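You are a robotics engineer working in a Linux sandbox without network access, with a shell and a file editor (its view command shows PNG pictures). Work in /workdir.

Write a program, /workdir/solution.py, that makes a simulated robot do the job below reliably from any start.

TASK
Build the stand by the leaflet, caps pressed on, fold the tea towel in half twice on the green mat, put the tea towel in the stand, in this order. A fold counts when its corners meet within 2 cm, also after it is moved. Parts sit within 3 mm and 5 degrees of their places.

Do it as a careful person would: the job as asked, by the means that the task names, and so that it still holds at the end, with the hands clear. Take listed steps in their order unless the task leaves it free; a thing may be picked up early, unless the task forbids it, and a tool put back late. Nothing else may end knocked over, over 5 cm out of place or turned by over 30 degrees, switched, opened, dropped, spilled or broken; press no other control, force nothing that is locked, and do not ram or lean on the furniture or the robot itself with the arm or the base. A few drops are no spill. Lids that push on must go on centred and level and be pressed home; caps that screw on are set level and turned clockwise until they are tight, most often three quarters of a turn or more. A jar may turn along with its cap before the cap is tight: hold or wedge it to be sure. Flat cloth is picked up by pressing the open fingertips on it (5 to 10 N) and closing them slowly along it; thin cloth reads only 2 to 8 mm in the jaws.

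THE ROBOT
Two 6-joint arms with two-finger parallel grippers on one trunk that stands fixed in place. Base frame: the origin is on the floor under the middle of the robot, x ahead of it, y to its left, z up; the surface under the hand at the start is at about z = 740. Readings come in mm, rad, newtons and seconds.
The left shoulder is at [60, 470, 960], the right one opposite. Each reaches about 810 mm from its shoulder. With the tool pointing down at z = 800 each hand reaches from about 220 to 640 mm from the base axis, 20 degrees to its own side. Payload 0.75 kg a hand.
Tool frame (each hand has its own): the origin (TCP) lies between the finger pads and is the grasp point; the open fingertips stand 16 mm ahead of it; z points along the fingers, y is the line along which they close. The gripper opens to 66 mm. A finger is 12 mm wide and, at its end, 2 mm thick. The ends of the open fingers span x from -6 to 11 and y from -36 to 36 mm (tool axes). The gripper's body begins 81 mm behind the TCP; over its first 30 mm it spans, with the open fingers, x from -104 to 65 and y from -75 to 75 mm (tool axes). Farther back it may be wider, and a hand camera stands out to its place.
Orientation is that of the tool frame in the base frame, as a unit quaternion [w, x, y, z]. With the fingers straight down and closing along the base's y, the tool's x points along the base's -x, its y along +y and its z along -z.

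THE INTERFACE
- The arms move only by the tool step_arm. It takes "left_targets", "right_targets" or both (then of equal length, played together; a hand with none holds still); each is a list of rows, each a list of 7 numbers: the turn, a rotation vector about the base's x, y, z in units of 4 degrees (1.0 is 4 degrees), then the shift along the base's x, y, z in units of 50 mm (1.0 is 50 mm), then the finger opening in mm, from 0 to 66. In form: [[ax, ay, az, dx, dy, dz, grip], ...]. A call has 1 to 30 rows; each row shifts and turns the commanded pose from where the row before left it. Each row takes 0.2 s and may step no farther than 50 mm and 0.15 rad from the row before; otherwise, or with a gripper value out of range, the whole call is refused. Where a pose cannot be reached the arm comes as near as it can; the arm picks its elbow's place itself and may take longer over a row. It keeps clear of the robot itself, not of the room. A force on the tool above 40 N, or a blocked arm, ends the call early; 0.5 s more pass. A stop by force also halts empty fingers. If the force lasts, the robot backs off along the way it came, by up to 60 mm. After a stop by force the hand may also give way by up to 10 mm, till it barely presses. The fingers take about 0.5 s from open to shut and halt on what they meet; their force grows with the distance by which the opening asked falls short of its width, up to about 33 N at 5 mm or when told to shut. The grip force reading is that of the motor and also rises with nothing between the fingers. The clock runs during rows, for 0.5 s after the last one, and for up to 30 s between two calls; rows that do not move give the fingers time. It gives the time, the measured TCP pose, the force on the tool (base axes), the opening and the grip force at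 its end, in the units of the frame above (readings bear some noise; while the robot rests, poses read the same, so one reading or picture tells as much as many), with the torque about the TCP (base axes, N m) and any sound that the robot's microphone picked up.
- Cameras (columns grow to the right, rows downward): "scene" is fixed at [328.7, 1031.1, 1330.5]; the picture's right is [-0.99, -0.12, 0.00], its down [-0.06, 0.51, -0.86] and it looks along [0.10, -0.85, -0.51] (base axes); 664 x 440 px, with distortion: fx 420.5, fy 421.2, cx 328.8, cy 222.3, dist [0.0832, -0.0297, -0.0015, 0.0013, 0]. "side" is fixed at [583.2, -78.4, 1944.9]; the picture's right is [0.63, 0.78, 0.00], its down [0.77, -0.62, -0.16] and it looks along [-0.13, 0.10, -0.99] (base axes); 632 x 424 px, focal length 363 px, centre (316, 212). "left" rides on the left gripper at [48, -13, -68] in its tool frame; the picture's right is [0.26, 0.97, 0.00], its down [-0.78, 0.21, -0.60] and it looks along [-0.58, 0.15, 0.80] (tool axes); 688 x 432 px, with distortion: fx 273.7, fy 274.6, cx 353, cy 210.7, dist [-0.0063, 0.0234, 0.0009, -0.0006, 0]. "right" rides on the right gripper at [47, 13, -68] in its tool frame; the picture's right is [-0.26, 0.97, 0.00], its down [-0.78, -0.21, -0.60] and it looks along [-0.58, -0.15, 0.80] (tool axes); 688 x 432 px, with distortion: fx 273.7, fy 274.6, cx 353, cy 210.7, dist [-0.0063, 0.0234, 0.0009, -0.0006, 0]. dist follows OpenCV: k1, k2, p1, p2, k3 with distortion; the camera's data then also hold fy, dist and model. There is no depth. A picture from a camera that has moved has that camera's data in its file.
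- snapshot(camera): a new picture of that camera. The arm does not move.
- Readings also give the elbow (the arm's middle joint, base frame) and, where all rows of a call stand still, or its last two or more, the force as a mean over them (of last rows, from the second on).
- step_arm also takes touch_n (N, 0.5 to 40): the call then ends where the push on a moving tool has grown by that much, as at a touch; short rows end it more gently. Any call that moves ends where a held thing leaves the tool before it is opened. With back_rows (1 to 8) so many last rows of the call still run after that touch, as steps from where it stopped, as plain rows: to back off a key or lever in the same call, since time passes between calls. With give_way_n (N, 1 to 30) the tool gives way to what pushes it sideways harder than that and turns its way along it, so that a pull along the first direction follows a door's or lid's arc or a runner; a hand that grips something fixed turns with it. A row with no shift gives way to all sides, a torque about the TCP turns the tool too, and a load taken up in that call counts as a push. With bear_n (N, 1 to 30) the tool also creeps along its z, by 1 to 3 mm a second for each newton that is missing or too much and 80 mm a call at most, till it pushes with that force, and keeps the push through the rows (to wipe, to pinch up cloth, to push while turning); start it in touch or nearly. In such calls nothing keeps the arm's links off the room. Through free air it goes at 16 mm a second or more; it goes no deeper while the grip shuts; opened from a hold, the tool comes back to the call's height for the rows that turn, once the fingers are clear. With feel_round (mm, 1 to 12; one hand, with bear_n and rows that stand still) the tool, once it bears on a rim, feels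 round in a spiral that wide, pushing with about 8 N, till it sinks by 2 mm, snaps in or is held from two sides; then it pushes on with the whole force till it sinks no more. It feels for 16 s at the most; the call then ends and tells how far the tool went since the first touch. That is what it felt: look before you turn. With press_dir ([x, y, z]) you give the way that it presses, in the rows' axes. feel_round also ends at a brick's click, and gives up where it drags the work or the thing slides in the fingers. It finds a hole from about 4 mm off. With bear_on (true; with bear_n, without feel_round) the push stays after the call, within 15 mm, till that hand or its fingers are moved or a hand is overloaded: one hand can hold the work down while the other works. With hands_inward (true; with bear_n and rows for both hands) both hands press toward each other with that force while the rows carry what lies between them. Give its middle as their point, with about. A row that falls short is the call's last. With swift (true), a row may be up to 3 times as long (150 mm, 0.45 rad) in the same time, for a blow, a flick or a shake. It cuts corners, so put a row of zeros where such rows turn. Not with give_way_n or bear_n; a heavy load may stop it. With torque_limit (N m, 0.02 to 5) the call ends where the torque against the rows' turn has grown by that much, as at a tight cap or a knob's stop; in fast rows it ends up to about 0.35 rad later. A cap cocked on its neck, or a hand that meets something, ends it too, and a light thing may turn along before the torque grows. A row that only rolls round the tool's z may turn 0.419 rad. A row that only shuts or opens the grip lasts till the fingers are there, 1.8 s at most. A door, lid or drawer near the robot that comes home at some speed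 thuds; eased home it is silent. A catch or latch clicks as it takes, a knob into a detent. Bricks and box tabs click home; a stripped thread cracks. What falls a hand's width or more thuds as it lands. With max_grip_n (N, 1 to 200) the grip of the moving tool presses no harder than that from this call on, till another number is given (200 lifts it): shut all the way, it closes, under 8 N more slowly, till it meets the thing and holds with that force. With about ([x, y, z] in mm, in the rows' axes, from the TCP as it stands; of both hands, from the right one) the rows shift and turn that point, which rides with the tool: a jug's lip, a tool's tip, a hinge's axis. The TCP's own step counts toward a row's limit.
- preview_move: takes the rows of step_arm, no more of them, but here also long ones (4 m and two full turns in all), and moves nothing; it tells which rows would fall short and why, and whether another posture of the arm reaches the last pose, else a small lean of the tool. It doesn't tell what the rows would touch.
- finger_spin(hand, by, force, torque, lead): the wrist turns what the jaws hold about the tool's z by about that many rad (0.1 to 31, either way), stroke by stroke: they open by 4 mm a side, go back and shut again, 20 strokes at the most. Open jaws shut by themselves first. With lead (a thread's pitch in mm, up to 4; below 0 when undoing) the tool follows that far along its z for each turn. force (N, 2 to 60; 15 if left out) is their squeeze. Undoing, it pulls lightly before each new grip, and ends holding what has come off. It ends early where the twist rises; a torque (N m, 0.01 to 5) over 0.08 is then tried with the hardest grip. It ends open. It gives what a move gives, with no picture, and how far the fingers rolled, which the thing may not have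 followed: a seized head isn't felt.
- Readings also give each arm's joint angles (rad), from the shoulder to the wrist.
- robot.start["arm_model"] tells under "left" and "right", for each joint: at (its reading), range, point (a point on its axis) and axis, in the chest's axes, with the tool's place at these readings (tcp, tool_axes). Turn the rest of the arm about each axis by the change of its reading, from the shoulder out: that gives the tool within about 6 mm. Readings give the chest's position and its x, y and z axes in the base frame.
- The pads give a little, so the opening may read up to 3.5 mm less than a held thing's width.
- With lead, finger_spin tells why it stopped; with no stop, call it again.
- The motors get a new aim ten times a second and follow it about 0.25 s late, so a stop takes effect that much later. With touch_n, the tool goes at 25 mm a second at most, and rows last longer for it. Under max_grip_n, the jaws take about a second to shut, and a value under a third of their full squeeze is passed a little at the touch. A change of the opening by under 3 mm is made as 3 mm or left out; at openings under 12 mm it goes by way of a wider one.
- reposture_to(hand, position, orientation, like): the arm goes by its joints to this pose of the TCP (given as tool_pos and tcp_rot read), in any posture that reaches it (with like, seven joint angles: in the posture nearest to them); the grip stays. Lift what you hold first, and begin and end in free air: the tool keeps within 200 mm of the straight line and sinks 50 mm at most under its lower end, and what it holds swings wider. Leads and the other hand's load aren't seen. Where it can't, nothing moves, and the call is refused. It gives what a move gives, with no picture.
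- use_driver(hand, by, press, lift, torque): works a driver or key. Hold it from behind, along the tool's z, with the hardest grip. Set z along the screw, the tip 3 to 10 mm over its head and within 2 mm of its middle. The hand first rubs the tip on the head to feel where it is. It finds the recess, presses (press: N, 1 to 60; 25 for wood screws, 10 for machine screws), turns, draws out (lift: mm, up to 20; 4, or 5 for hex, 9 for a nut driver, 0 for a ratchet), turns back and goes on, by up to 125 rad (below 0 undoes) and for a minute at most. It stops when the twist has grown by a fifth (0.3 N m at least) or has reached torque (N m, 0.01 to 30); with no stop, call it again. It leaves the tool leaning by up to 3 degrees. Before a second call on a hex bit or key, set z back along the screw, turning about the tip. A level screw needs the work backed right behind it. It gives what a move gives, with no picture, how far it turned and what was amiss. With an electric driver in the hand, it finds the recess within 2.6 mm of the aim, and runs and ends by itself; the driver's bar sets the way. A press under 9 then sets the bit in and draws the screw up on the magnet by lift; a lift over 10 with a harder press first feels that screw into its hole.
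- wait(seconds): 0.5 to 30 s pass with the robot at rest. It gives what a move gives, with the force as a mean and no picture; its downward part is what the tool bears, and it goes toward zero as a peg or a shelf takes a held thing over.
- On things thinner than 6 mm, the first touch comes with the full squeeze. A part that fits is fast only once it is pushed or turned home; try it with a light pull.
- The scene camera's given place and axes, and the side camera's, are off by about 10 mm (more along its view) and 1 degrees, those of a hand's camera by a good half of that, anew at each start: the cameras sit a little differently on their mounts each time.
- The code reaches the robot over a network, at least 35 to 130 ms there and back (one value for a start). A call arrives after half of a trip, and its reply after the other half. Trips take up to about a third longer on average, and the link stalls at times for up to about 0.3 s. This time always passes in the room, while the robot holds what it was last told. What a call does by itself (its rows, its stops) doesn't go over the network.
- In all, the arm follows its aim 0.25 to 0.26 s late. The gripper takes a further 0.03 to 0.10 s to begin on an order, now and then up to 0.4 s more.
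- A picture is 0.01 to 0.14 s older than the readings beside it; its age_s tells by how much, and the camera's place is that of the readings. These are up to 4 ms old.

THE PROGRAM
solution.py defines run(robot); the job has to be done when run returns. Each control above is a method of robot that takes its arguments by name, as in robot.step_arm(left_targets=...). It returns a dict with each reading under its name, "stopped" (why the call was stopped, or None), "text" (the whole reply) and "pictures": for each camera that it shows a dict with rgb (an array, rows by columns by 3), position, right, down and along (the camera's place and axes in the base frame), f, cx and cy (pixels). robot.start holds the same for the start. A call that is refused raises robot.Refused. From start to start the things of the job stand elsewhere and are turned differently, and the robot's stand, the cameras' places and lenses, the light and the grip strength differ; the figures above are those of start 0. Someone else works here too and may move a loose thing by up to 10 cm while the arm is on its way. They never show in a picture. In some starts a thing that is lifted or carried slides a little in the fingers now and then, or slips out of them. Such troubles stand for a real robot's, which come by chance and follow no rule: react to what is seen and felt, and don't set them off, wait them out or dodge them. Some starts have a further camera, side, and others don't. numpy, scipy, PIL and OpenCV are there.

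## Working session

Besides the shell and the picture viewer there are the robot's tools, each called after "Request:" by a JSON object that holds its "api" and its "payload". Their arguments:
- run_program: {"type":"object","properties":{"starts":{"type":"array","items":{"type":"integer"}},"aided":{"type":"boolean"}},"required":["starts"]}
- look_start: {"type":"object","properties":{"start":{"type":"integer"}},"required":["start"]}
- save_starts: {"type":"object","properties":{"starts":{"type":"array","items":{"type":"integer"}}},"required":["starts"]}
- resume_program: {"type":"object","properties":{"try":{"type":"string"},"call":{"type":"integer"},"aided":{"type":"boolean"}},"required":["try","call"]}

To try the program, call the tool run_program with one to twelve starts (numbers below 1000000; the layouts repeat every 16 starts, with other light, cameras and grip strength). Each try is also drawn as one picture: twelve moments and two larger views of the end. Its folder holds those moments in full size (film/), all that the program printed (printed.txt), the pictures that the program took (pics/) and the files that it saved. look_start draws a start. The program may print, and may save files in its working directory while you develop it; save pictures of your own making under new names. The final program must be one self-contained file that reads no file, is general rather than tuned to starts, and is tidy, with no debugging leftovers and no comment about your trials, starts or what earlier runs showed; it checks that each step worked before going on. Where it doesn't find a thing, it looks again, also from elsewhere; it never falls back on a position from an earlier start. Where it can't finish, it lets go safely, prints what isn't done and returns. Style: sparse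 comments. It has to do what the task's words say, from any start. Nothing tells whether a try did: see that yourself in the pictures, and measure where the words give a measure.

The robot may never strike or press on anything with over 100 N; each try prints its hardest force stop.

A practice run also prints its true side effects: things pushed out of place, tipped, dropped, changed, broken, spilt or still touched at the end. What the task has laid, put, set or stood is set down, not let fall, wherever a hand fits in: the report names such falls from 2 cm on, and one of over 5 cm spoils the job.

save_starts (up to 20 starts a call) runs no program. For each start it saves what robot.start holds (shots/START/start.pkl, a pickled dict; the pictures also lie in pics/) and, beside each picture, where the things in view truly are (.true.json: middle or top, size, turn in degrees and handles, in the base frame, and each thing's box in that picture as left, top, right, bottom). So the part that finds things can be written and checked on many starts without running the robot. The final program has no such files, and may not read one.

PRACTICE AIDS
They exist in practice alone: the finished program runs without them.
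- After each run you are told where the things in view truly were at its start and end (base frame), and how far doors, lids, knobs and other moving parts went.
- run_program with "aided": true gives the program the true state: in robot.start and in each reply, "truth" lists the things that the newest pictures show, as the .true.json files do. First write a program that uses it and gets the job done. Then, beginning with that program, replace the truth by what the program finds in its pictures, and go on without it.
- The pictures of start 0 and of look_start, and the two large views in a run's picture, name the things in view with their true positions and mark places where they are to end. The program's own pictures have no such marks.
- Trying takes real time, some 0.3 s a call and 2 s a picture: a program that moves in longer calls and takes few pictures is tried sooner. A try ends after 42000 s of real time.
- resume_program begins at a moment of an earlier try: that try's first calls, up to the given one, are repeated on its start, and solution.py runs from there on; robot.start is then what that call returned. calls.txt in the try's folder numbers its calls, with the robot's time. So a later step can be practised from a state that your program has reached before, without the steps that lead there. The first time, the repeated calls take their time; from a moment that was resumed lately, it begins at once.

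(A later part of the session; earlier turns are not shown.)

```bash
cd /workdir && cat src/b_arm.py src/f_hand.py
```

```text
# ---------------------------------------------------------------- arms

UPPER_ARM, FOREARM, HAND = np.array([59.6, 0.0, 300.0]), 300.0, 199.8
TIP = 16.0
OPEN = 66.0
SIDEWAYS = [0, 3, 5]
JOINT_LOW = np.array([-2.0, -1.6, 0.45, -2.6, 0.15, -2.9])
JOINT_HIGH = np.array([2.0, 1.17, 2.95, 2.6, 2.1, 2.9])
FRICTION, LOAD_FRICTION = rad([0.33, 0.1, 0.38, 0.15, 0.1, 0.2]), rad([0, 0.08, 0, 0, 0, 0])
SAG = rad([0.0, 0.13, 0.085, 0.0, 0.0, 0.0])
GIVE = rad([0.25, 0.25, 0.25, 0.8, 0.6, 0.8])


class Arm:
    """Kinematics, calibration and friction state of one arm."""

    def __init__(self, name, start):
        self.name = name
        self.side = 1 if name == 'left' else -1
        self.shoulder = np.array(start['arm_model'][name]['point'][1]) + start['chest position']
        self.errors = np.zeros(16)
        self.tint = np.ones(3, np.float32)
        self.grip, self.taken = OPEN, None
        self.update(start)
        self.aim, self.steps = self.read.copy(), 0
        self.slack = np.zeros(6)
        self.goal = self.pose
        self.mount = inverse(self.fk(self.read)) @ camera_pose(start['pictures'][name])

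    def update(self, reply):
        w, x, y, z = reply[self.name + '_tcp_rot']
        axes = Rotation.from_quat([x, y, z, w]).as_matrix()
        self.read = self.ik(frame(reply[self.name + '_tool_pos'], axes))
        self.opening = reply[self.name + '_grip_width']
        self.force = np.array(reply[self.name + '_contact_force'])

    def fk(self, q):
        upper = rz(q[0]) @ ry(q[1])
        fore = upper @ ry(q[2])
        axes = fore @ rz(q[3]) @ ry(q[4]) @ rz(q[5])
        return frame(self.shoulder + upper @ UPPER_ARM + FOREARM * fore[:, 2] + HAND * axes[:, 2], axes)

    def ik(self, pose):
        wrist = pose[:3, 3] - HAND * pose[:3, 2] - self.shoulder
        upper, crook = norm(UPPER_ARM), np.arctan2(UPPER_ARM[0], UPPER_ARM[2])
        bend = np.arccos(np.clip((wrist @ wrist - upper ** 2 - FOREARM ** 2) / (2 * upper * FOREARM), -1, 1))
        waist = bearing(wrist)
        lift = (np.arctan2(norm(wrist[:2]), wrist[2]) - crook
                - np.arctan2(FOREARM * np.sin(bend), upper + FOREARM * np.cos(bend)))
        rest = (rz(waist) @ ry(lift + bend + crook)).T @ pose[:3, :3]
        return np.array([waist, lift, bend + crook, bearing(rest[:, 2]),
                         np.arccos(np.clip(rest[2, 2], -1, 1)), np.arctan2(rest[2, 1], -rest[2, 0])])

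    def margin(self, pose):
        """How far the nearest joint is from its limit at this pose; below zero it is out of reach."""
        q = self.ik(pose)
        return min((q - JOINT_LOW).min(), (JOINT_HIGH - q).min())

    @staticmethod
    def load(q):
        """Rough gravity torque on each joint, N m."""
        fore = ry(q[1] + q[2])
        hand = fore @ rz(q[3]) @ ry(q[4])
        lever = np.cross(hand[:, 2], -0.7 * UP)
        elbow = lever[1] + 4.1 * fore[0, 2]
        shoulder = elbow + 0.024 * (ry(q[1]) @ UPPER_ARM)[0]
        return np.array([0.0, shoulder, elbow, lever @ fore[:, 2], lever @ hand[:, 1], 0.0])

    def offsets(self, q, errors=None):
        errors = self.errors if errors is None else errors
        flex = np.r_[0, errors[12:16], 0] * (self.load(q) - [0, 8, 4, 0, 0, 0])
        return rad(errors[:6] + flex)

    def true_camera(self, q, errors=None):
        errors = self.errors if errors is None else errors
        mount = frame(self.mount[:3, 3] + errors[6:9], spin(rad(errors[9:12])) @ self.mount[:3, :3])
        return self.fk(q + self.offsets(q, errors)) @ mount

    @property
    def pose(self):
        return self.fk(self.read + self.offsets(self.read))

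    def reading_for(self, pose):
        q = self.ik(pose)
        return q - self.offsets(q)

    def lag(self, q, slack):
        """How far the joints rest from their aim after moving in the directions slack (-1 to 1)."""
        load = self.load(q)
        return SAG * load - slack * (FRICTION + LOAD_FRICTION * np.abs(load))

    def torques(self, q, force):
        """The joint torques, in N m, with which the fingertips exert a force."""
        tip = apply(self.fk(q), TIP * UP)
        return np.array([(apply(self.fk(q + 1e-3 * joint), TIP * UP) - tip) @ force for joint in np.eye(6)])

    def natural_heading(self, point):
        return bearing(point - self.shoulder)


def camera_pose(picture):
    axes = np.array([picture['right'], picture['down'], picture['along']], float).T
    return frame(picture['position'], Rotation.from_matrix(axes).as_matrix())


class Rig:
    """Moves the arms to true poses and takes pictures."""

    def __init__(self, robot):
        self.robot = robot
        self.left, self.right = Arm('left', robot.start), Arm('right', robot.start)
        self.arms = (self.left, self.right)
        self.clock = 0.0  #dev
        self.calls = 0  #dev
        self.truth = robot.start.get('truth')  #dev

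    def note(self, reply):
        for arm in self.arms:
            arm.update(reply)
        self.clock = reply['clock']  #dev
        self.calls += 1  #dev
        self.reply = reply  #dev
        for line in reply['text'].split('\n'):  #dev
            if 'sound' in line.lower() or 'heard' in line.lower(): say('   SOUND', self.calls, line)  #dev
        return reply

    def aim_at(self, arm, q):
        """Gives the arm an absolute aim: steps let its aim drift, and after a stop it is not known."""
        aim = arm.fk(q)
        x, y, z, w = Rotation.from_matrix(aim[:3, :3]).as_quat()
        self.note(self.robot.reposture_to(hand=arm.name, position=aim[:3, 3].tolist(), orientation=[w, x, y, z]))
        arm.aim, arm.steps = q, 0

    def resync(self, arm, pose):
        q = arm.reading_for(pose)
        arm.goal, arm.slack = pose, np.clip((q - arm.read) / rad(0.3), -1, 1)
        self.aim_at(arm, q - arm.lag(q, arm.slack))

    def send(self, aims, grips=None, **options):
        """Plays joint aims, {arm: [q, ...]}, ramping to any new grips; returns why it was stopped, if it was."""
        count, first = len(next(iter(aims.values()))), 0
        widths = {arm: np.linspace(arm.grip, (grips or {}).get(arm, arm.grip), count + 1)[1:] for arm in aims}
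        while first < count:
            rows, part = {}, slice(first, first + 30)
            for arm, path in aims.items():
                poses = [arm.fk(q) for q in [arm.aim] + path[part]]
                rows[arm.name + '_targets'] = [
                    [*(deg(turn_of(b @ inverse(a))) / 4).tolist(), *((b - a)[:3, 3] / 50).tolist(), float(width)]
                    for a, b, width in zip(poses, poses[1:], widths[arm][part])]
                arm.aim, arm.grip, arm.steps = path[part][-1], widths[arm][part][-1], arm.steps + 1
            reply = self.note(self.robot.step_arm(**rows, **options))
            keep('step', self.calls, [(a.name, a.aim.copy(), a.read.copy(), a.force, np.array(reply[a.name + '_moment']), reply.get(a.name + '_mean force'), a.slack.copy()) for a in aims])  #dev
            stopped = reply['stopped'] or ('out of reach' if 'out of reach' in reply['text'] else None)
            if stopped: say('   STOP', stopped, [l for l in reply['text'].split('\n') if 'reach' in l])  #dev
            slip = re.search(r'row (\d+).*left the tool', stopped or '')
            if slip and grips:
                # Cloth that shifts between moving jaws counts as lost.
                first += int(slip[1])
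                for arm in aims:
                    arm.grip = widths[arm][first - 1]
                    self.aim_at(arm, aims[arm][first - 1])
            elif stopped:
                for arm in aims:
                    self.resync(arm, arm.pose)
                return stopped
            else:
                first += 30
        return None

    @staticmethod
    def eased(paths, speed):
        """The places on the paths, counted in poses, of rows that ease in and out."""
        spans = np.max([[max(norm((b - a)[:3, 3]), 270 * norm(turn_of(b @ inverse(a))), 1e-3)
                         for a, b in zip(path, path[1:])] for path in paths], axis=0)
        marks, steps = np.r_[0, np.cumsum(spans)], []
        while sum(steps) < marks[-1]:
            steps.insert(0, min(0.2 * speed, 6.0 * 2 ** min(len(steps), 4)))
        if len(steps) > 3:
            steps = [steps[0] / 2] + steps
        return np.interp(np.cumsum(steps) / sum(steps) * marks[-1], marks, np.arange(len(marks)))

    def follow(self, paths, speed=180.0, pressing=False, push=None, **options):
        """Moves along {arm: [pose, ...]} together, at no speed a row to each pose.

        push is {arm: the force to exert, one for all poses or one for each}.
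        """
        paths = {arm: [arm.goal] + path for arm, path in paths.items()}
        count = len(next(iter(paths.values())))
        places = self.eased(paths.values(), speed) if speed else range(1, count)
        aims, slacks = {}, {}
        for arm, path in paths.items():
            aims[arm] = []
            last, slack = arm.reading_for(path[0]), arm.slack
            for place in places:
                k = min(int(place), count - 2)
                pose = blend(path[k], path[k + 1], place - k)
                q = arm.reading_for(pose)
                if arm.margin(pose) < min(-0.06, arm.margin(path[0]) - 0.01) or abs(q[5] - last[5]) > 1:
                    raise Trouble(f'the {arm.name} arm cannot reach {pose[:3, 3].round()}')
                torque = arm.torques(q, np.resize(push[arm], (count - 1, 3))[min(int(np.ceil(place)), count - 1) - 1]) if push else np.zeros(6)
                slack = np.clip(slack + (q - last) / rad(0.1), -1, 1)
                slack[1:3] = np.where(np.abs(torque) > 0.3, np.sign(torque), slack)[1:3]
                if pressing:
                    slack[1] = max(slack[1], 0.3)
                last = q
                aims[arm].append(q + GIVE * torque - arm.lag(q, slack))
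            slacks[arm] = slack
        aims = self.within_limits(aims)
        for arm, path in paths.items():
            arm.goal, arm.slack = path[-1], slacks[arm]
        return self.send(aims, **options)

    @staticmethod
    def within_limits(aims):
        """Splits the rows that would step too far."""
        out = {arm: [] for arm in aims}
        for row in zip(*aims.values()):
            lasts = [out[arm][-1] if out[arm] else arm.aim for arm in aims]
            pairs = [(arm.fk(a), arm.fk(b)) for arm, a, b in zip(aims, lasts, row)]
            parts = int(max(max(norm((b - a)[:3, 3]) / 47, norm(turn_of(b @ inverse(a))) / 0.143) for a, b in pairs)) + 1
            for arm, a, b in zip(aims, lasts, row):
                out[arm] += [a + (b - a) * (k + 1) / parts for k in range(parts)]
        return out

    def move(self, arm, *poses, speed=180.0):
        """A free move; a wide turn of the wrist goes the way that its joint allows."""
        if arm.steps > 10 and arm.goal[2, 3] > TABLE + 120:
            with contextlib.suppress(self.robot.Refused):
                self.aim_at(arm, arm.aim)
        path = [arm.goal]
        for pose in poses:
            start, roll = path[-1], (arm.ik(path[-1])[5], arm.ik(pose)[5])
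            if abs(roll[1] - roll[0]) > 1.5:
                for share in (0.25, 0.5, 0.75):
                    fingers = unit(start[:3, 2] + share * (pose[:3, 2] - start[:3, 2]))
                    axes = spin(np.cross(start[:3, 2], fingers)) @ start[:3, :3]
                    q = arm.ik(frame(blend(start, pose, share)[:3, 3], axes))
                    path.append(arm.fk(np.r_[q[:5], roll[0] + share * (roll[1] - roll[0])]))
            path.append(pose)
        self.move_together({arm: path[1:]}, speed)

    def move_together(self, paths, speed=180.0, **options):
        stopped = self.follow(paths, speed, **options)
        if stopped:
            raise Trouble(f'a move was stopped: {stopped}')

    def settle(self, *arms, within=1.0, tries=5):
        """Works off what friction left of the way to the goal."""
        for _ in range(tries):
            aims = {}
            for arm in arms:
                miss = arm.goal @ inverse(arm.pose)
                if max(norm((arm.goal - arm.pose)[:3, 3]), 130 * norm(turn_of(miss))) < within:
                    continue
                q = arm.reading_for(arm.goal)
                due = np.abs(q - arm.read) > within * rad([0.055, 0.055, 0.08, 0.15, 0.15, 0.2])
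                way = np.sign(q - arm.read)
                onward = due & (way * arm.slack > 0.99)
                arm.slack = np.where(due, way, arm.slack)
                aim = np.where(onward, arm.aim + q - arm.read, np.where(due, q - arm.lag(q, 0.85 * arm.slack), arm.aim))
                aims[arm] = [(arm.aim + aim) / 2, aim]
            if not aims or self.send(aims):
                break
            say('      settle', *[np.r_[(a.goal - a.pose)[:3, 3], deg(turn_of(a.goal @ inverse(a.pose)))] for a in aims])  #dev

    def home_in(self, arm, pose, within=0.35, tries=14):
        """Comes down onto pose again and again, each time with only the joints that are still off."""
        want = arm.reading_for(pose)
        out, radius = toward(want[0]), norm((pose[:3, 3] - arm.shoulder)[:2])
        away = rad([0.6, -1.2, -1.3, 0.8, 2.5, 1.0])
        lag, back = arm.lag(want, -np.sign(away)), arm.lag(want, np.sign(away))
        moving, count, still = np.ones(6, bool), np.zeros(6), arm.aim
        for attempt in range(tries):
            rows = [want + away - back] * 2 + [want + share * away - lag for share in (0.5, 0.15, 0)]
            if self.send({arm: [np.where(moving, row, still) for row in rows]}):
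                raise Trouble('the hand was stopped above the stand')
            count += moving
            lag += moving * (arm.read - arm.aim - lag) / np.minimum(count, 3)
            still = arm.aim.copy()
            still[SIDEWAYS] = (arm.read - (lag + back) / 2)[SIDEWAYS]
            miss, turn = apply(pose, TIP * UP) - apply(arm.pose, TIP * UP), turn_of(pose @ inverse(arm.pose))[2]
            allowed = within * (1 + 0.08 * attempt)
            swing = miss @ np.cross(UP, out)
            moving[0] = abs(swing) > allowed
            moving[[1, 2, 4]] = abs(miss @ out) > 1.3 * allowed or abs(miss[2]) > 2
            want[0] = arm.read[0] + moving[0] * swing / radius
            twist = turn - (want[0] - arm.read[0])
            moving[3], moving[5] = False, 130 * abs(twist) > allowed
            want[5] = arm.read[5] - twist
            say('      home', np.array([miss @ out, swing, miss[2], deg(turn)]), moving.astype(int))  #dev
            if not moving.any():
                break
        arm.goal, arm.slack = arm.pose, -np.sign(away)
        arm.slack[SIDEWAYS] = 0
        return still - arm.read

    def jaws(self, arm, opening, rows=1, **options):
        arm.grip = opening
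        self.send({arm: [arm.aim] * rows}, **options)
        return arm.opening

    def shoot(self, arm, tag=''):
        reply = self.robot.snapshot(camera=arm.name)
        picture = reply['pictures'][arm.name]
        self.truth = reply.get('truth')  #dev
        shot = Shot(picture, arm)
        say('   shot', self.calls + 1, arm.name, tag, 't', self.clock, arm.pose[:3, 3])  #dev
        self.calls += 1  #dev
        keep('shot', self.calls, tag, arm.name, {**picture, 'rgb': packed(picture['rgb']), 'tint': arm.tint}, arm.errors.copy(), arm.mount, arm.opening, self.truth)  #dev
        return shot


# ---------------------------------------------------------------- looking, taking and setting down

CAMERA_TURN = rad(14.5)
CLEAR = TABLE + 145


def leaned(arm, pose, pivot=None, margin=0.1):
    """The pose, leaned away from the shoulder about pivot just enough to be in reach."""
    pivot = pose[:3, 3] if pivot is None else pivot
    axis = toward(arm.natural_heading(pivot) - np.pi / 2)
    for angle in rad(np.arange(0, 60, 2.0)):
        option = frame(pivot, spin(axis * angle)) @ shifted(pose, -pivot)
        if arm.margin(option) > margin or arm.ik(option)[4] < JOINT_LOW[4] + margin:
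            return option
    return pose


def view_pose(arm, target, heading, distance, slant=9.0, tilt=0.0):
    """The camera faces heading and sees target slant degrees below its picture's top, tilt degrees off the vertical."""
    pose = tool_pose(target, heading - arm.side * CAMERA_TURN)
    sight = rz(heading) @ ry(np.pi - rad(slant)) @ UP
    pose = shifted(pose, -distance * sight - pose[:3, :3] @ arm.mount[:3, 3])
    pose = frame(target, spin(toward(heading - np.pi / 2) * rad(tilt - slant))) @ shifted(pose, -target)
    return leaned(arm, pose, target, 0.15)


def tip_pose(point, heading, pitch=0.0):
    """The tool with the lowest corner of its fingertips at point."""
    pose = tool_pose(point, heading, pitch)
    return shifted(pose, -pose[:3, :3] @ [8 * np.tanh(pitch * 8), 0, TIP])


def least_pitch(arm, point, heading, margin=0.12):
    for pitch in rad(np.arange(0, 41, 2.5)):
        if arm.margin(tip_pose(point, heading, pitch)) > margin:
            break
    return pitch


def handy(arm, point, heading):
    """heading or its opposite, whichever suits the wrist; it is biased toward the middle of the table."""
    best = arm.natural_heading(point) - 0.25 * arm.side
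    return best + wrap(heading - best, np.pi)


class Hands(Rig):
    """Moves that serve every kind of part."""

    def travel(self, arm, *poses, height=CLEAR, opening=None):
        """Goes to the first pose over the given height, and on through the others."""
        start, end = arm.goal, poses[0]
        over = [leaned(arm, raised(pose, height - pose[2, 3]), margin=0.0) for pose in (start, end) if pose[2, 3] < height - 1]
        if opening is not None and start[2, 3] < height - 1:
            self.move(arm, over.pop(0))
        arm.grip = arm.grip if opening is None else opening
        self.move(arm, *over, *poses)

    def rest(self, arm):
        self.travel(arm, tool_pose(arm.shoulder + [280, 0, 20], 0))

    def look(self, arm, target, heading, distance, slant=9.0, tilt=9.0, tag=''):
        self.travel(arm, view_pose(arm, target, heading, distance, slant, tilt), opening=OPEN if arm.grip else None)
        return self.shoot(arm, tag)

    def grasp(self, arm, pose, opening):
        """Comes down along the fingers and shuts them; returns the width held."""
        back = -pose[:3, 2]
        self.travel(arm, shifted(pose, 45 * back), shifted(pose, 22 * back), opening=opening)
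        self.settle(arm, within=2.5, tries=2)
        self.lower(arm, pose)
        arm.taken = pose
        return self.jaws(arm, 0)

    def lower(self, arm, pose):
        """Comes down to pose, the last of the way by the readings."""
        self.move(arm, raised(pose, 5), speed=50)
        for _ in range(2):
            left = arm.pose[2, 3] - pose[2, 3]
            if left > 1.2:
                self.sink(arm, [raised(arm.goal, -min(left - 0.3, 7))], arm.aim - arm.reading_for(arm.goal), 4.0)

    def let_go(self, arm, by=14.0):
        self.jaws(arm, min(arm.opening + by, OPEN))
        arm.taken = None
        self.move(arm, leaned(arm, shifted(arm.goal, -30 * arm.goal[:3, 2]), margin=0.0), speed=100)

    def free_hands(self):
        """Puts back what the hands hold and takes them out of the way."""
        for arm in sorted(self.arms, key=lambda arm: arm.taken is not None):
            if arm.taken is not None and self.jaws(arm, 0) > 4:
                self.travel(arm, raised(arm.taken, 20))
                self.lower(arm, arm.taken)
            if arm.grip < 1:
                self.let_go(arm)
            self.rest(arm)

    def sink(self, arm, poses, bias, step):
        """Goes through poses in short rows, with the offset of the aim that home_in has found."""
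        rows = []
        for a, b in zip([arm.goal] + poses, poses):
            count = int(norm((b - a)[:3, 3]) / step) + 1
            rows += [arm.reading_for(blend(a, b, (k + 1) / count)) + bias for k in range(count)]
        arm.goal = poses[-1]
        return self.send({arm: rows + rows[-1:]})

    def press(self, arm, forces, floor):
        """Pushes straight down with each force in turn, following what gives way until the tool is down to floor."""
        bias = arm.aim - arm.reading_for(arm.goal)
        for force in forces:
            arm.goal = frame(at_height(arm.goal[:3, 3], arm.pose[2, 3]), arm.goal[:3, :3])
            if arm.goal[2, 3] < floor:
                break
            q = arm.reading_for(arm.goal)
            aim = q + bias + GIVE * arm.torques(q, -force * UP)
            stopped = self.send({arm: [(arm.aim + aim) / 2, aim, aim]})
            say('   press', force, (arm.pose - arm.goal)[:3, 3], deg(turn_of(arm.pose @ inverse(arm.goal))), arm.force)  #dev
            if stopped:
                break

    def drag(self, arm, start, end, heading):
        """Presses the open fingertips on a spot and pulls it along."""
        pitch = max(least_pitch(arm, spot, heading) for spot in (start, end))
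        start, end = tip_pose(start, heading, pitch), tip_pose(end, heading, pitch)
        self.travel(arm, raised(start, 40), raised(start, 12), opening=OPEN)
        self.settle(arm, within=2)
        self.move(arm, raised(start, -3), speed=30)
        self.move_together({arm: [raised(end, -3)]}, speed=40, pressing=True)
        self.move(arm, raised(end, 50), speed=100)
```

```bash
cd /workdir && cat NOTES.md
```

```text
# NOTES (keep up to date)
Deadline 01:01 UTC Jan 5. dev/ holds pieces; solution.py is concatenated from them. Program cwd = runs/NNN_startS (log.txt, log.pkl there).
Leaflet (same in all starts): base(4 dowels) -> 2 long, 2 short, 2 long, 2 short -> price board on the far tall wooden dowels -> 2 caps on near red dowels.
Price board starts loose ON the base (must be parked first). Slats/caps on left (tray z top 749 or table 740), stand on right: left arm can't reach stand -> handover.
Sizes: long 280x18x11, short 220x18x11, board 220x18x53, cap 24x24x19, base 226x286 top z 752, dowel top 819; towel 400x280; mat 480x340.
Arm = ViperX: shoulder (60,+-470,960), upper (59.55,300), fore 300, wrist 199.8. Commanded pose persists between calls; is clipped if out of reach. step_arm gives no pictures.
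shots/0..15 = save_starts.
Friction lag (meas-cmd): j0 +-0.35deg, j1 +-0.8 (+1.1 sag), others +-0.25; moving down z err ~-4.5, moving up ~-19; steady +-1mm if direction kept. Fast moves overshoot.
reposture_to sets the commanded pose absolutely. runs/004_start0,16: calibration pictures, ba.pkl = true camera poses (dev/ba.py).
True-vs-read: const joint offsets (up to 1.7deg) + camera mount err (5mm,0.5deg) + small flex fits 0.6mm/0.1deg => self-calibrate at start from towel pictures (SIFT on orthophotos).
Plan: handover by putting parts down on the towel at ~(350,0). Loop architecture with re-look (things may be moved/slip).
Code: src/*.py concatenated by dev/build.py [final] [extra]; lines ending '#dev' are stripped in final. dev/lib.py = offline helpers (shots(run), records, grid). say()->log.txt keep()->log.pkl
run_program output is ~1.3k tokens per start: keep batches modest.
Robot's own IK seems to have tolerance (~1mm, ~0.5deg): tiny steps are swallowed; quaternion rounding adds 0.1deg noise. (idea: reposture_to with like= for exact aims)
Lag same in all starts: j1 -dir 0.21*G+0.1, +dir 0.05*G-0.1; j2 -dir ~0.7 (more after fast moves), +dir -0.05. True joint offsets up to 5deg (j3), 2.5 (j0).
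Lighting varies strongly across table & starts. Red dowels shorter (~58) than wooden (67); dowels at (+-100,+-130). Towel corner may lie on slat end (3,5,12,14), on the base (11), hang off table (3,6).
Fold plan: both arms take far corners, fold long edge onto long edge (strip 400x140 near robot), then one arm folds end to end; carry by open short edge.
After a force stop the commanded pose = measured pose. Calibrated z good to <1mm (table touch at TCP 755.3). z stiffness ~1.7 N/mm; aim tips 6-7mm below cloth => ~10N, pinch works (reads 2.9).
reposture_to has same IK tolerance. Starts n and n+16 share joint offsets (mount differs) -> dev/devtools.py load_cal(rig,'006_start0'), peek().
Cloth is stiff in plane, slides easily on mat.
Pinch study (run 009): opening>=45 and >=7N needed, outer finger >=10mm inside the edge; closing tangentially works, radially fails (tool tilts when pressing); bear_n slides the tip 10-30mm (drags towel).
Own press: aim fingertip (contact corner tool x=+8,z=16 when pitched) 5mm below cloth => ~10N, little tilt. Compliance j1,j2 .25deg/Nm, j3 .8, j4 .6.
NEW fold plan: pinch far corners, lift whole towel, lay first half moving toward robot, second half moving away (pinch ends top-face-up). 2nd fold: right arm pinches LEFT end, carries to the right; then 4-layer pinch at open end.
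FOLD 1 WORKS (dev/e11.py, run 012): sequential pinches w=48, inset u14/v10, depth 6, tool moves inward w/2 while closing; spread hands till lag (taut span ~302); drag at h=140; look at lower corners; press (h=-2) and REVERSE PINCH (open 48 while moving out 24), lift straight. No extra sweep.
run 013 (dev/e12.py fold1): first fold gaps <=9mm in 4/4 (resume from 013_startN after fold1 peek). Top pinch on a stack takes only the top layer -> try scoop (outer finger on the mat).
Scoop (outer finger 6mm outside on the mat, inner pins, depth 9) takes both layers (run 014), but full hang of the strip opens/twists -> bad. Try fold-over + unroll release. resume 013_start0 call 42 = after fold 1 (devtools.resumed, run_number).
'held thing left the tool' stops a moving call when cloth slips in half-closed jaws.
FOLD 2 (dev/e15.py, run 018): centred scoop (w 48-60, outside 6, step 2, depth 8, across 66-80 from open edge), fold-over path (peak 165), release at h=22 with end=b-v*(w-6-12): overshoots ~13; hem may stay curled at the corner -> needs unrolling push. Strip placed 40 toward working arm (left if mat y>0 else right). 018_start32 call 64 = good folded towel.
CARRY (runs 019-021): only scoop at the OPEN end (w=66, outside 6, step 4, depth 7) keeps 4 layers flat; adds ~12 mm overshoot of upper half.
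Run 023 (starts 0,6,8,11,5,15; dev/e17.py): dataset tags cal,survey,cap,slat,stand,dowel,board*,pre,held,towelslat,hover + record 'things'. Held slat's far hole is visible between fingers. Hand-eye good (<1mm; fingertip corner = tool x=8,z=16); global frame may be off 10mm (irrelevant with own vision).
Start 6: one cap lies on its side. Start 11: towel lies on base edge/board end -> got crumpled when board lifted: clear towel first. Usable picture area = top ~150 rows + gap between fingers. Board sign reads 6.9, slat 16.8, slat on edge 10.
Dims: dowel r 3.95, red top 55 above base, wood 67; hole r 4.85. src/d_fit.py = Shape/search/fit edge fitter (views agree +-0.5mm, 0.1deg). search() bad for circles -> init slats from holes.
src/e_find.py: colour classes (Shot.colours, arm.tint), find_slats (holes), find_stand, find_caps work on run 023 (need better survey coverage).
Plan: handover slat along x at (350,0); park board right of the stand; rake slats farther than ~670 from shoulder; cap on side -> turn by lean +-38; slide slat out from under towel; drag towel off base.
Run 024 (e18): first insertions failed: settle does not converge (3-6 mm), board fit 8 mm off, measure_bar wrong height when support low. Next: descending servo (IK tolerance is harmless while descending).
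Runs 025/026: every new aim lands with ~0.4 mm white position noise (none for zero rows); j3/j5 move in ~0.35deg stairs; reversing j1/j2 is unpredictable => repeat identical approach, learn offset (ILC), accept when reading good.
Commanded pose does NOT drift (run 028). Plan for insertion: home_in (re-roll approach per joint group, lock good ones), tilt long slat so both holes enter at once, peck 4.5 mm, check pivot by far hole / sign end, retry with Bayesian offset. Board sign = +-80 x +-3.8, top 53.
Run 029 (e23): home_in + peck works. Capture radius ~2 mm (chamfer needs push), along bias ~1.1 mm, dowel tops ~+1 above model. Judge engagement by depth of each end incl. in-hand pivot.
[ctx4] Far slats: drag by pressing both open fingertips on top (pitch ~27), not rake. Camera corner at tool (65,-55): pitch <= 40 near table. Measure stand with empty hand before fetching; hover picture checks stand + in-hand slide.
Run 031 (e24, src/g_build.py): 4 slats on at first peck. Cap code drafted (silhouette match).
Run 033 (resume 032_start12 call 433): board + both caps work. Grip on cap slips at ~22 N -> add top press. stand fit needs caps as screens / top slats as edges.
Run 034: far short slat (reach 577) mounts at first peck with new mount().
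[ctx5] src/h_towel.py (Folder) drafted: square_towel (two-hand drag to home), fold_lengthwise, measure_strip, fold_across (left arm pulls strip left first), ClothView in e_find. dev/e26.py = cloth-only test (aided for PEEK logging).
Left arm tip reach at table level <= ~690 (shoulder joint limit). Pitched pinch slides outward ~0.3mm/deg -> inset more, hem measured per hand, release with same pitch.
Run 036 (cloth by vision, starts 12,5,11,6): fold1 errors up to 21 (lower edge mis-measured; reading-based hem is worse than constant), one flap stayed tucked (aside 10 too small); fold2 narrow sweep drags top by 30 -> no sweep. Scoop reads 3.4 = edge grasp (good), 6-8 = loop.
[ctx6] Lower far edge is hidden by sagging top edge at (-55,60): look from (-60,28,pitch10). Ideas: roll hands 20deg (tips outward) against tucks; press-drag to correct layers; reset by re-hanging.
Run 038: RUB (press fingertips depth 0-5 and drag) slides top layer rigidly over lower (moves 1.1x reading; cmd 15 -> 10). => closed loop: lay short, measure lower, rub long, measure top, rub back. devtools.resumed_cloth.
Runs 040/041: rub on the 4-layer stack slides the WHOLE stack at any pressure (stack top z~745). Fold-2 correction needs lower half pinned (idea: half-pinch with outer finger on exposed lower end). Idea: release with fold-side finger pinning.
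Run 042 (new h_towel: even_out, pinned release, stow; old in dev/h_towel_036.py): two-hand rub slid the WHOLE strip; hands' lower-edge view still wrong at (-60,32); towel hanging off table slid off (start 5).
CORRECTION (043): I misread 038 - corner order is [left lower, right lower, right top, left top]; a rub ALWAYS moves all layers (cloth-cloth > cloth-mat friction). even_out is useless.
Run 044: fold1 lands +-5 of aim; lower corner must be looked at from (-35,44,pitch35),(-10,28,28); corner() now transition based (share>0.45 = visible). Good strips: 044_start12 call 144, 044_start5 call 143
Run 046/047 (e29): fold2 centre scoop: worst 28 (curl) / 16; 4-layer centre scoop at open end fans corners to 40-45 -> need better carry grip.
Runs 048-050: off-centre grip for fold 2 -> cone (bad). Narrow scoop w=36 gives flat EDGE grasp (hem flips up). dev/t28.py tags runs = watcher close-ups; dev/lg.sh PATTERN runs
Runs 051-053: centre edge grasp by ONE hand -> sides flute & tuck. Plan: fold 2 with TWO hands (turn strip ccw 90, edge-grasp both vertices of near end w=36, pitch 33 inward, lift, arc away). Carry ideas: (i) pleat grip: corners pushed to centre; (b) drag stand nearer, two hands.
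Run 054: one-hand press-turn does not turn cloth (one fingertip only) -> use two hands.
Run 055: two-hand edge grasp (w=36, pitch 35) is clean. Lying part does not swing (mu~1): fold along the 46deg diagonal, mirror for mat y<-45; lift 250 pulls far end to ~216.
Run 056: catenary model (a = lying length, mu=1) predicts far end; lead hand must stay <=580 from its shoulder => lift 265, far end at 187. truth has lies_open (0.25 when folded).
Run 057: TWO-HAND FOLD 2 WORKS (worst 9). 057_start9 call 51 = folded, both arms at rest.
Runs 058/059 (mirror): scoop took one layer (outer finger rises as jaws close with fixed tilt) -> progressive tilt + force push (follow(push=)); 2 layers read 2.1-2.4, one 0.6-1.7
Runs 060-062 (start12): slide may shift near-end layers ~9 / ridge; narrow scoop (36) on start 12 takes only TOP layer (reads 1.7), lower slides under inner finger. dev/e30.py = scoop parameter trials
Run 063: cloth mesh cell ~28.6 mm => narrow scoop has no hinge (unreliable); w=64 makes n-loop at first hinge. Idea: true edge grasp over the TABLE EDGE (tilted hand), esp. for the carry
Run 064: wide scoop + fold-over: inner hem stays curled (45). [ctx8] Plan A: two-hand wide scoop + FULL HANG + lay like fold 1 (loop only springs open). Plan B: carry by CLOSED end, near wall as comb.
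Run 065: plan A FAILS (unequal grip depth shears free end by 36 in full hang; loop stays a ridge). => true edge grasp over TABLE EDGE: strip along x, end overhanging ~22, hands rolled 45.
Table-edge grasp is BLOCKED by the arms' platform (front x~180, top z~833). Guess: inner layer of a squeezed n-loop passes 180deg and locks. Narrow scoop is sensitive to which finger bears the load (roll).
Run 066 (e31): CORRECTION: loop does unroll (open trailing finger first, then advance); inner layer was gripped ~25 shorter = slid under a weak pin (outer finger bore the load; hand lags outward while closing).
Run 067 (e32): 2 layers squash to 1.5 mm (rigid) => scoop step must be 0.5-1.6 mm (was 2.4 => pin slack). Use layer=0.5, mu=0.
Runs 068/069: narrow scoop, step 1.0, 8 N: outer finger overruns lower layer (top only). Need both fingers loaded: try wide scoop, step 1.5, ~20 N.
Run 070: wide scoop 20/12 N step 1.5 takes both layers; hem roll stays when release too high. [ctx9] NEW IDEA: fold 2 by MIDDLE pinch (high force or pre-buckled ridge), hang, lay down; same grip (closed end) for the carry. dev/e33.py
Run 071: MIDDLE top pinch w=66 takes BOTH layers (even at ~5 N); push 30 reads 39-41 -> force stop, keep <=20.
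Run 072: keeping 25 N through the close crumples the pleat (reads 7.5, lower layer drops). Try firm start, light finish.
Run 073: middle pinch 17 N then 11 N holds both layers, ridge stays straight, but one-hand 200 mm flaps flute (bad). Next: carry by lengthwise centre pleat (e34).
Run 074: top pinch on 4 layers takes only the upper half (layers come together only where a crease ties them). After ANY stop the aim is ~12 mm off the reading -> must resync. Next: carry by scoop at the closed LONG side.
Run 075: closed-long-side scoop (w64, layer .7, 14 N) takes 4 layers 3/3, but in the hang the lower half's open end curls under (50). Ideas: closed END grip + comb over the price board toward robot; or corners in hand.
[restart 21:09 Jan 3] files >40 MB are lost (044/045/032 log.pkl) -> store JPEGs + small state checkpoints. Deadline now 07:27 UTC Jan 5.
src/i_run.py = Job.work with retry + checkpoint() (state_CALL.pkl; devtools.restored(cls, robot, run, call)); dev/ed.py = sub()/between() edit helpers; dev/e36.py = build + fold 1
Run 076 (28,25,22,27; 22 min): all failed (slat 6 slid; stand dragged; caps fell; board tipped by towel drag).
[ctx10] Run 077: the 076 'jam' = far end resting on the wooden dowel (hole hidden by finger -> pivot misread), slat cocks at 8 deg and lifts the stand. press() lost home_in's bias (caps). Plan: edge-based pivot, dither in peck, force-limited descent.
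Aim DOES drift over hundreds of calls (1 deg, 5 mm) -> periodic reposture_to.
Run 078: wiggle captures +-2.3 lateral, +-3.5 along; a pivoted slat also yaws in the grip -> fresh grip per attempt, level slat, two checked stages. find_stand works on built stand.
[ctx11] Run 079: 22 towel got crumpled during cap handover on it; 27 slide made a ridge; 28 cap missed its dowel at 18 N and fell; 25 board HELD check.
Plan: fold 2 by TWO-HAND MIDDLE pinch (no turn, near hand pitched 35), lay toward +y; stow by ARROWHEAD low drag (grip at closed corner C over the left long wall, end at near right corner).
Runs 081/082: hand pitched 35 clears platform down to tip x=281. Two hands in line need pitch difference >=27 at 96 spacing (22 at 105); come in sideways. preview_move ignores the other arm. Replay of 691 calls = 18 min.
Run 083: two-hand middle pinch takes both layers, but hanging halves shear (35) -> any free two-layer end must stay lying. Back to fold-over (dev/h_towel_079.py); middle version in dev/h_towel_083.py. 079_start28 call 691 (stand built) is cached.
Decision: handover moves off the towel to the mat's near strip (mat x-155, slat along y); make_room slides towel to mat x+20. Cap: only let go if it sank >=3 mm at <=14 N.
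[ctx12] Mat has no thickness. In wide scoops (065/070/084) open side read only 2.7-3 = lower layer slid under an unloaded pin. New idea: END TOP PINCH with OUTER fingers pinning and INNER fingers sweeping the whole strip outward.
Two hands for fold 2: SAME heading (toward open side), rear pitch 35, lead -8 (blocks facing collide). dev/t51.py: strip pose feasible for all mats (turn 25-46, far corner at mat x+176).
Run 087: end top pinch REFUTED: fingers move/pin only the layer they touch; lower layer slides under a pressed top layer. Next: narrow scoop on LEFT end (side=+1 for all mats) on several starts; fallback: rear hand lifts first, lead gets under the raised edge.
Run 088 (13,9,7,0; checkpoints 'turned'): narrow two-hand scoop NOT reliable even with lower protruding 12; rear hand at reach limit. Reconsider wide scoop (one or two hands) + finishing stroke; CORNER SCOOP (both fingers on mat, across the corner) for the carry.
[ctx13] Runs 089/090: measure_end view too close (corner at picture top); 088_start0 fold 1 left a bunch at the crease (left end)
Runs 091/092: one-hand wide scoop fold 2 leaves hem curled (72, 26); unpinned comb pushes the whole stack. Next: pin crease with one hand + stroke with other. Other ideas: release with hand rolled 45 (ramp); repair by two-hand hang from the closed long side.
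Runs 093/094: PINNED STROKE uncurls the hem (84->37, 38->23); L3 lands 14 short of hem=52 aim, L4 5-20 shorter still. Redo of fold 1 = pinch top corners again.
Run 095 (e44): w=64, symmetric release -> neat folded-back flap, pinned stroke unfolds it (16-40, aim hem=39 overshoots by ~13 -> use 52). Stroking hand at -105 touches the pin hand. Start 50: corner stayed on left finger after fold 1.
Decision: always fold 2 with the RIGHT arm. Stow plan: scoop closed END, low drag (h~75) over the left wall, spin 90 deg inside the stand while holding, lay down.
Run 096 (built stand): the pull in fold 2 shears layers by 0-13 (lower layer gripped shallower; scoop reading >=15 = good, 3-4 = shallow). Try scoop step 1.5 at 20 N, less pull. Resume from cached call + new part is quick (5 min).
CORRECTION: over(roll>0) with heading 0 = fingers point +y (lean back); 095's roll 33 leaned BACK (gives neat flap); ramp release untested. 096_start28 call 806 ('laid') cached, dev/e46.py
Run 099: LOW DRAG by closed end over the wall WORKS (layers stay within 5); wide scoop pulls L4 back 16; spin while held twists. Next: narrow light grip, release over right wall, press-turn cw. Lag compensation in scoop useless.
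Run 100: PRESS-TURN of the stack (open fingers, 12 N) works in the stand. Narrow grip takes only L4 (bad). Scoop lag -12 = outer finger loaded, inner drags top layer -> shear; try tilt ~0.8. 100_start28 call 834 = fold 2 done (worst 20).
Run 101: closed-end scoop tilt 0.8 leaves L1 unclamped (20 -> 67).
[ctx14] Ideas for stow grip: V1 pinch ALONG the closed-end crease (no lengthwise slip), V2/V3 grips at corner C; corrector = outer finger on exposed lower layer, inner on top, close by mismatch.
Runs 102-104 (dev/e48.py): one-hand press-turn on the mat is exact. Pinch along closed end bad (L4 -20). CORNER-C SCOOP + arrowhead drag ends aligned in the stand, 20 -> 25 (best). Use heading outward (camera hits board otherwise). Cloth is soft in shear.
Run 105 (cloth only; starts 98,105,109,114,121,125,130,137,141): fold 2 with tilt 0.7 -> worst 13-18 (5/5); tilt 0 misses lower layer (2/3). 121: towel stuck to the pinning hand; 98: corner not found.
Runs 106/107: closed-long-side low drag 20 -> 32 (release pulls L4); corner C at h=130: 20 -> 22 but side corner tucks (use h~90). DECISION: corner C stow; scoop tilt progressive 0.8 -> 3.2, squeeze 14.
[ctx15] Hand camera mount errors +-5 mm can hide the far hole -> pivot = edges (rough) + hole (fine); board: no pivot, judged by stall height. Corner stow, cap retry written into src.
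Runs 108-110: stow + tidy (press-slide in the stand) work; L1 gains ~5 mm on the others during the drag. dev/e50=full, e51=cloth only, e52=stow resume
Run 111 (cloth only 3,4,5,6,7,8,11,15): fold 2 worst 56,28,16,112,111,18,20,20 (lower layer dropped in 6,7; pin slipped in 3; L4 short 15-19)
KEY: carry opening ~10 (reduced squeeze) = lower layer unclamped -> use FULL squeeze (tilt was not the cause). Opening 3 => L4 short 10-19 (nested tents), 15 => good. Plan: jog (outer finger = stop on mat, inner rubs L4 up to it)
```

```bash
cd /workdir && sed -n 215,330p src/e_find.py && cat dev/ed.py dev/lg.sh dev/sm.sh && cat dev/t28.py dev/t53.py
```

```text
def find_caps(shots, low, high):
    """Rough places of the red blobs of a cap's size."""
    level, chart, caps = TRAY + 8, Chart(low, high, 1.0), []
    for shot in shots:
        colours = lookup(shot.colours, chart.pixels(shot, level), cv2.INTER_NEAREST)
        _, _, stats, middles = cv2.connectedComponentsWithStats(solid_red(colours == RED, 1.0))
        for area, spot in zip(stats[1:, cv2.CC_STAT_AREA], chart.place(middles[1:])):
            if area < 1400:
                caps.append((norm(spot - shot.camera[:2, 3]), at_height(spot, level)))
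    kept = []
    for _, spot in sorted(caps, key=lambda cap: cap[0]):
        if all(norm(spot - other) > 22 for other in kept):
            kept.append(spot)
    return kept


def red_near(shot, centre, reach):
    return (shot.colours == RED) & (shot.cover([discs((-reach, reach), (reach, reach))], frame(centre)) > 0)


def match(solids, pose, shots, blobs, steps):
    """Moves pose along x, y, z and about z until its outlines best cover the blobs; returns it and the overlap."""
    def overlap(pose):
        masks = [shot.cover(solids, pose) & shot.clear for shot in shots]
        both = sum(cv2.countNonZero(mask & blob) for mask, blob in zip(masks, blobs))
        return both / max(sum(map(cv2.countNonZero, masks + blobs)) - both, 1)

    blobs, best = [blob.astype(np.uint8) for blob in blobs], -1.0
    moves = [move for move in np.r_[np.diag(steps), -np.diag(steps)] if move.any()]
    for share in (1, 0.5, 0.25, 0.1, 0.05):
        for _ in range(12):
            options = [frame(pose[:3, 3] + share * move[:3], rz(rad(share * move[3])) @ pose[:3, :3]) for move in moves]
            score, option = max(((overlap(option), option) for option in [pose] + options), key=lambda pair: pair[0])
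            if score <= best:
                break
            best, pose = score, option
    return pose, best


def cap_pose(shots, spot):
    """The pose of the cap at spot, upright, on its side or on its head, and how well it fits."""
    blobs = [solid_red(red_near(shot, spot, 26), shot.lens[0, 0] / norm(spot - shot.camera[:3, 3])) for shot in shots]
    pose, overlap = match(CAP, frame(spot), shots, blobs, [3, 3, 3, 0])
    options = [match(CAP, frame(pose[:3, 3], axes), shots, blobs, [1, 1, 1, turn])
               for axes, turn in [(rx(np.pi), 0)] + [(rz(rad(turn)) @ ry(rad(86)), 15) for turn in range(0, 360, 60)]]
    other = max(options, key=lambda option: option[1])
    say('   cap', pose[:3, 3], overlap, np.array([option[1] for option in options]))  #dev
    return other if other[1] > overlap + 0.015 else (pose, overlap)


def find_mat(shots):
    chart = Chart((200, -520), (780, 460), 4.0)
    colours = chart.colours(shots, TABLE)
    return raised(best_rectangle(chart, 1.0 * (colours == GREEN) - (colours == WOOD), *MAT, 20, 2.0)[0], CLOTH)


def on_mat(chart, mat, inset):
    return (np.abs(apply(inverse(mat), np.stack([chart.x, chart.y, 0 * chart.x], -1))[..., :2]) < MAT - inset).all(-1)


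def find_towel_in(stand, shots):
    """The folded towel on the stand's floor, which is greyer than it, and how well it fits."""
    chart, merits = Chart(stand[:2, 3] - 210, stand[:2, 3] + 210, 2.0), 0
    for shot in shots:
        red, _, blue = np.moveaxis(cv2.GaussianBlur(shot.smooth, (0, 0), 1) * shot.arm.tint, -1, 0)
        cloth = (shot.colours == RED) | (shot.colours == PALE) & (red > 1.115 * blue)
        merits += lookup((2.0 * cloth - 1) * shot.clear, chart.pixels(shot, BASE + 6))
    pose, share = best_rectangle(chart, np.clip(merits, -1, 1), *FOLDED, 20, 2.0)
    return raised(pose if pose[:3, 0] @ stand[:3, 1] > 0 else pose @ HALF_TURN, BASE + 1), share


class ClothView:
    """Tells cloth from what it lies on in some pictures. Poses of cloth are level."""

    def __init__(self, shots, mat):
        self.shots, self.mat = shots, mat

    def merits(self, chart):
        colours = chart.colours(self.shots, CLOTH)
        cloth = np.isin(colours, (PALE, RED)) | on_mat(chart, self.mat, 6) & np.isin(colours, (WOOD, DARK))
        return np.select([cloth, colours == UNSEEN], [1, 0], -1).astype(np.float32)

    def whole(self, half):
        """The rectangle of cloth with these half sizes, x pointing away from the robot, and how well it fits."""
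        chart = Chart((150, -480), (780, 460), 3.0)
        pose, share = best_rectangle(chart, self.merits(chart), *half, 24, 2.0)
        return raised(pose, CLOTH), share

    def corner(self, guess, side, legs, reach, turns=12):
        """The corner near guess, where the edge that x points out of meets the one on the given side, and how clear it is.

        legs are the lengths of the two edges to go by.
        """
        size = max(legs) + 1.5 * reach + 10
        chart, peaks = Chart(guess[:2, 3] - size, guess[:2, 3] + size, 1.0), []
        merits = self.merits(chart)
        x, y = np.meshgrid(*[np.arange(-leg - reach - 6, reach + 7) for leg in legs[::-1]], indexing='ij')
        spots, near = np.stack([x + 0.5, side * (y + 0.5), 0 * x], -1), np.maximum(np.abs(x), np.abs(y)) <= reach
        for turn in rad(np.arange(-turns, turns + 1, 1.5)):
            pose = guess @ frame(axes=rz(turn))
            seen = lookup(merits, chart.cells(apply(pose, spots - [0.5, side * 0.5, 0])), cv2.INTER_NEAREST)
            shares = []
            for axis, leg in enumerate(legs):
                steps = np.mean([(np.roll(seen, k, axis) > 0) & (np.roll(seen, -1 - k, axis) < 0) for k in range(5)], axis=0)
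                total = np.cumsum(steps, 1 - axis)
                shares.append((total - np.roll(total, leg, 1 - axis)) / leg)
            merit = np.sqrt(np.maximum(shares[0] * shares[1], 0)) * near
            peaks.append((merit.max(), pose @ frame(spots.reshape(-1, 3)[merit.argmax()])))
        share, pose = max(peaks, key=lambda peak: peak[0])
        return pose, share
def sub(fn, *pairs):
    s=open(fn).read()
    for a,b in pairs:
        assert s.count(a)==1, (fn, a, s.count(a))
        s=s.replace(a,b)
    open(fn,'w').write(s)
def between(fn, a, b, new):
    s=open(fn).read(); i=s.index(a); j=len(s) if b is None else s.index(b,i+1)
    open(fn,'w').write(s[:i]+new+s[j:])
#!/bin/bash
pat=$1; shift
for r in "$@"; do for d in /workdir/runs/${r}*; do echo "== $(basename $d)"; grep -E "$pat|Error|Trouble|STOP" $d/log.txt | cut -c1-200; done; done
#!/bin/bash
pat=$1; shift
./lg.sh "$pat" "$@" | sed 's/\[\[\([^]]*\)\].*\]\] gaps//' | sed 's/PEEK [0-9]* //; s/  */ /g' | awk '/^==/{printf "\n%s\n",$0;next}{printf "%s | ",$0}'; echo
from lib import *
tags=sys.argv[1].split(','); ims=[];lab=[]
for r in sys.argv[2:]:
    E=records(r,'peek')
    for t in tags:
        Q=[e for e in E if e[1]==t and e[2]!='scene']
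        if Q: ims.append(cv2.resize(Q[-1][3][0:190,230:480],None,fx=1.5,fy=1.5,interpolation=cv2.INTER_CUBIC))
        else: ims.append(np.zeros((10,10,3),np.uint8))
        lab.append(r+' '+t)
grid(ims,cols=len(tags),labels=lab)
from lib import *
# last hand shot with each tag: tags RUN...   (env BOX=x0,y0,x1,y1 COLS)
import os
tags=sys.argv[1].split(','); ims=[];lab=[]
x0,y0,x1,y1=eval(os.environ.get('BOX','170,0,545,200')); k=375/(x1-x0)
for r in sys.argv[2:]:
    S=shots(r,tint=False)
    for t in tags:
        Q=[s for s in S if s.tag==t]
        for s in (Q if os.environ.get('ALL') else Q[-1:]):
            ims.append(cv2.resize(s.rgb[y0:y1,x0:x1],None,fx=k,fy=k,interpolation=cv2.INTER_CUBIC)); lab.append(r[4:].replace('start','')+' '+t)
grid(ims,cols=int(os.environ.get('COLS',4)),labels=lab)
```

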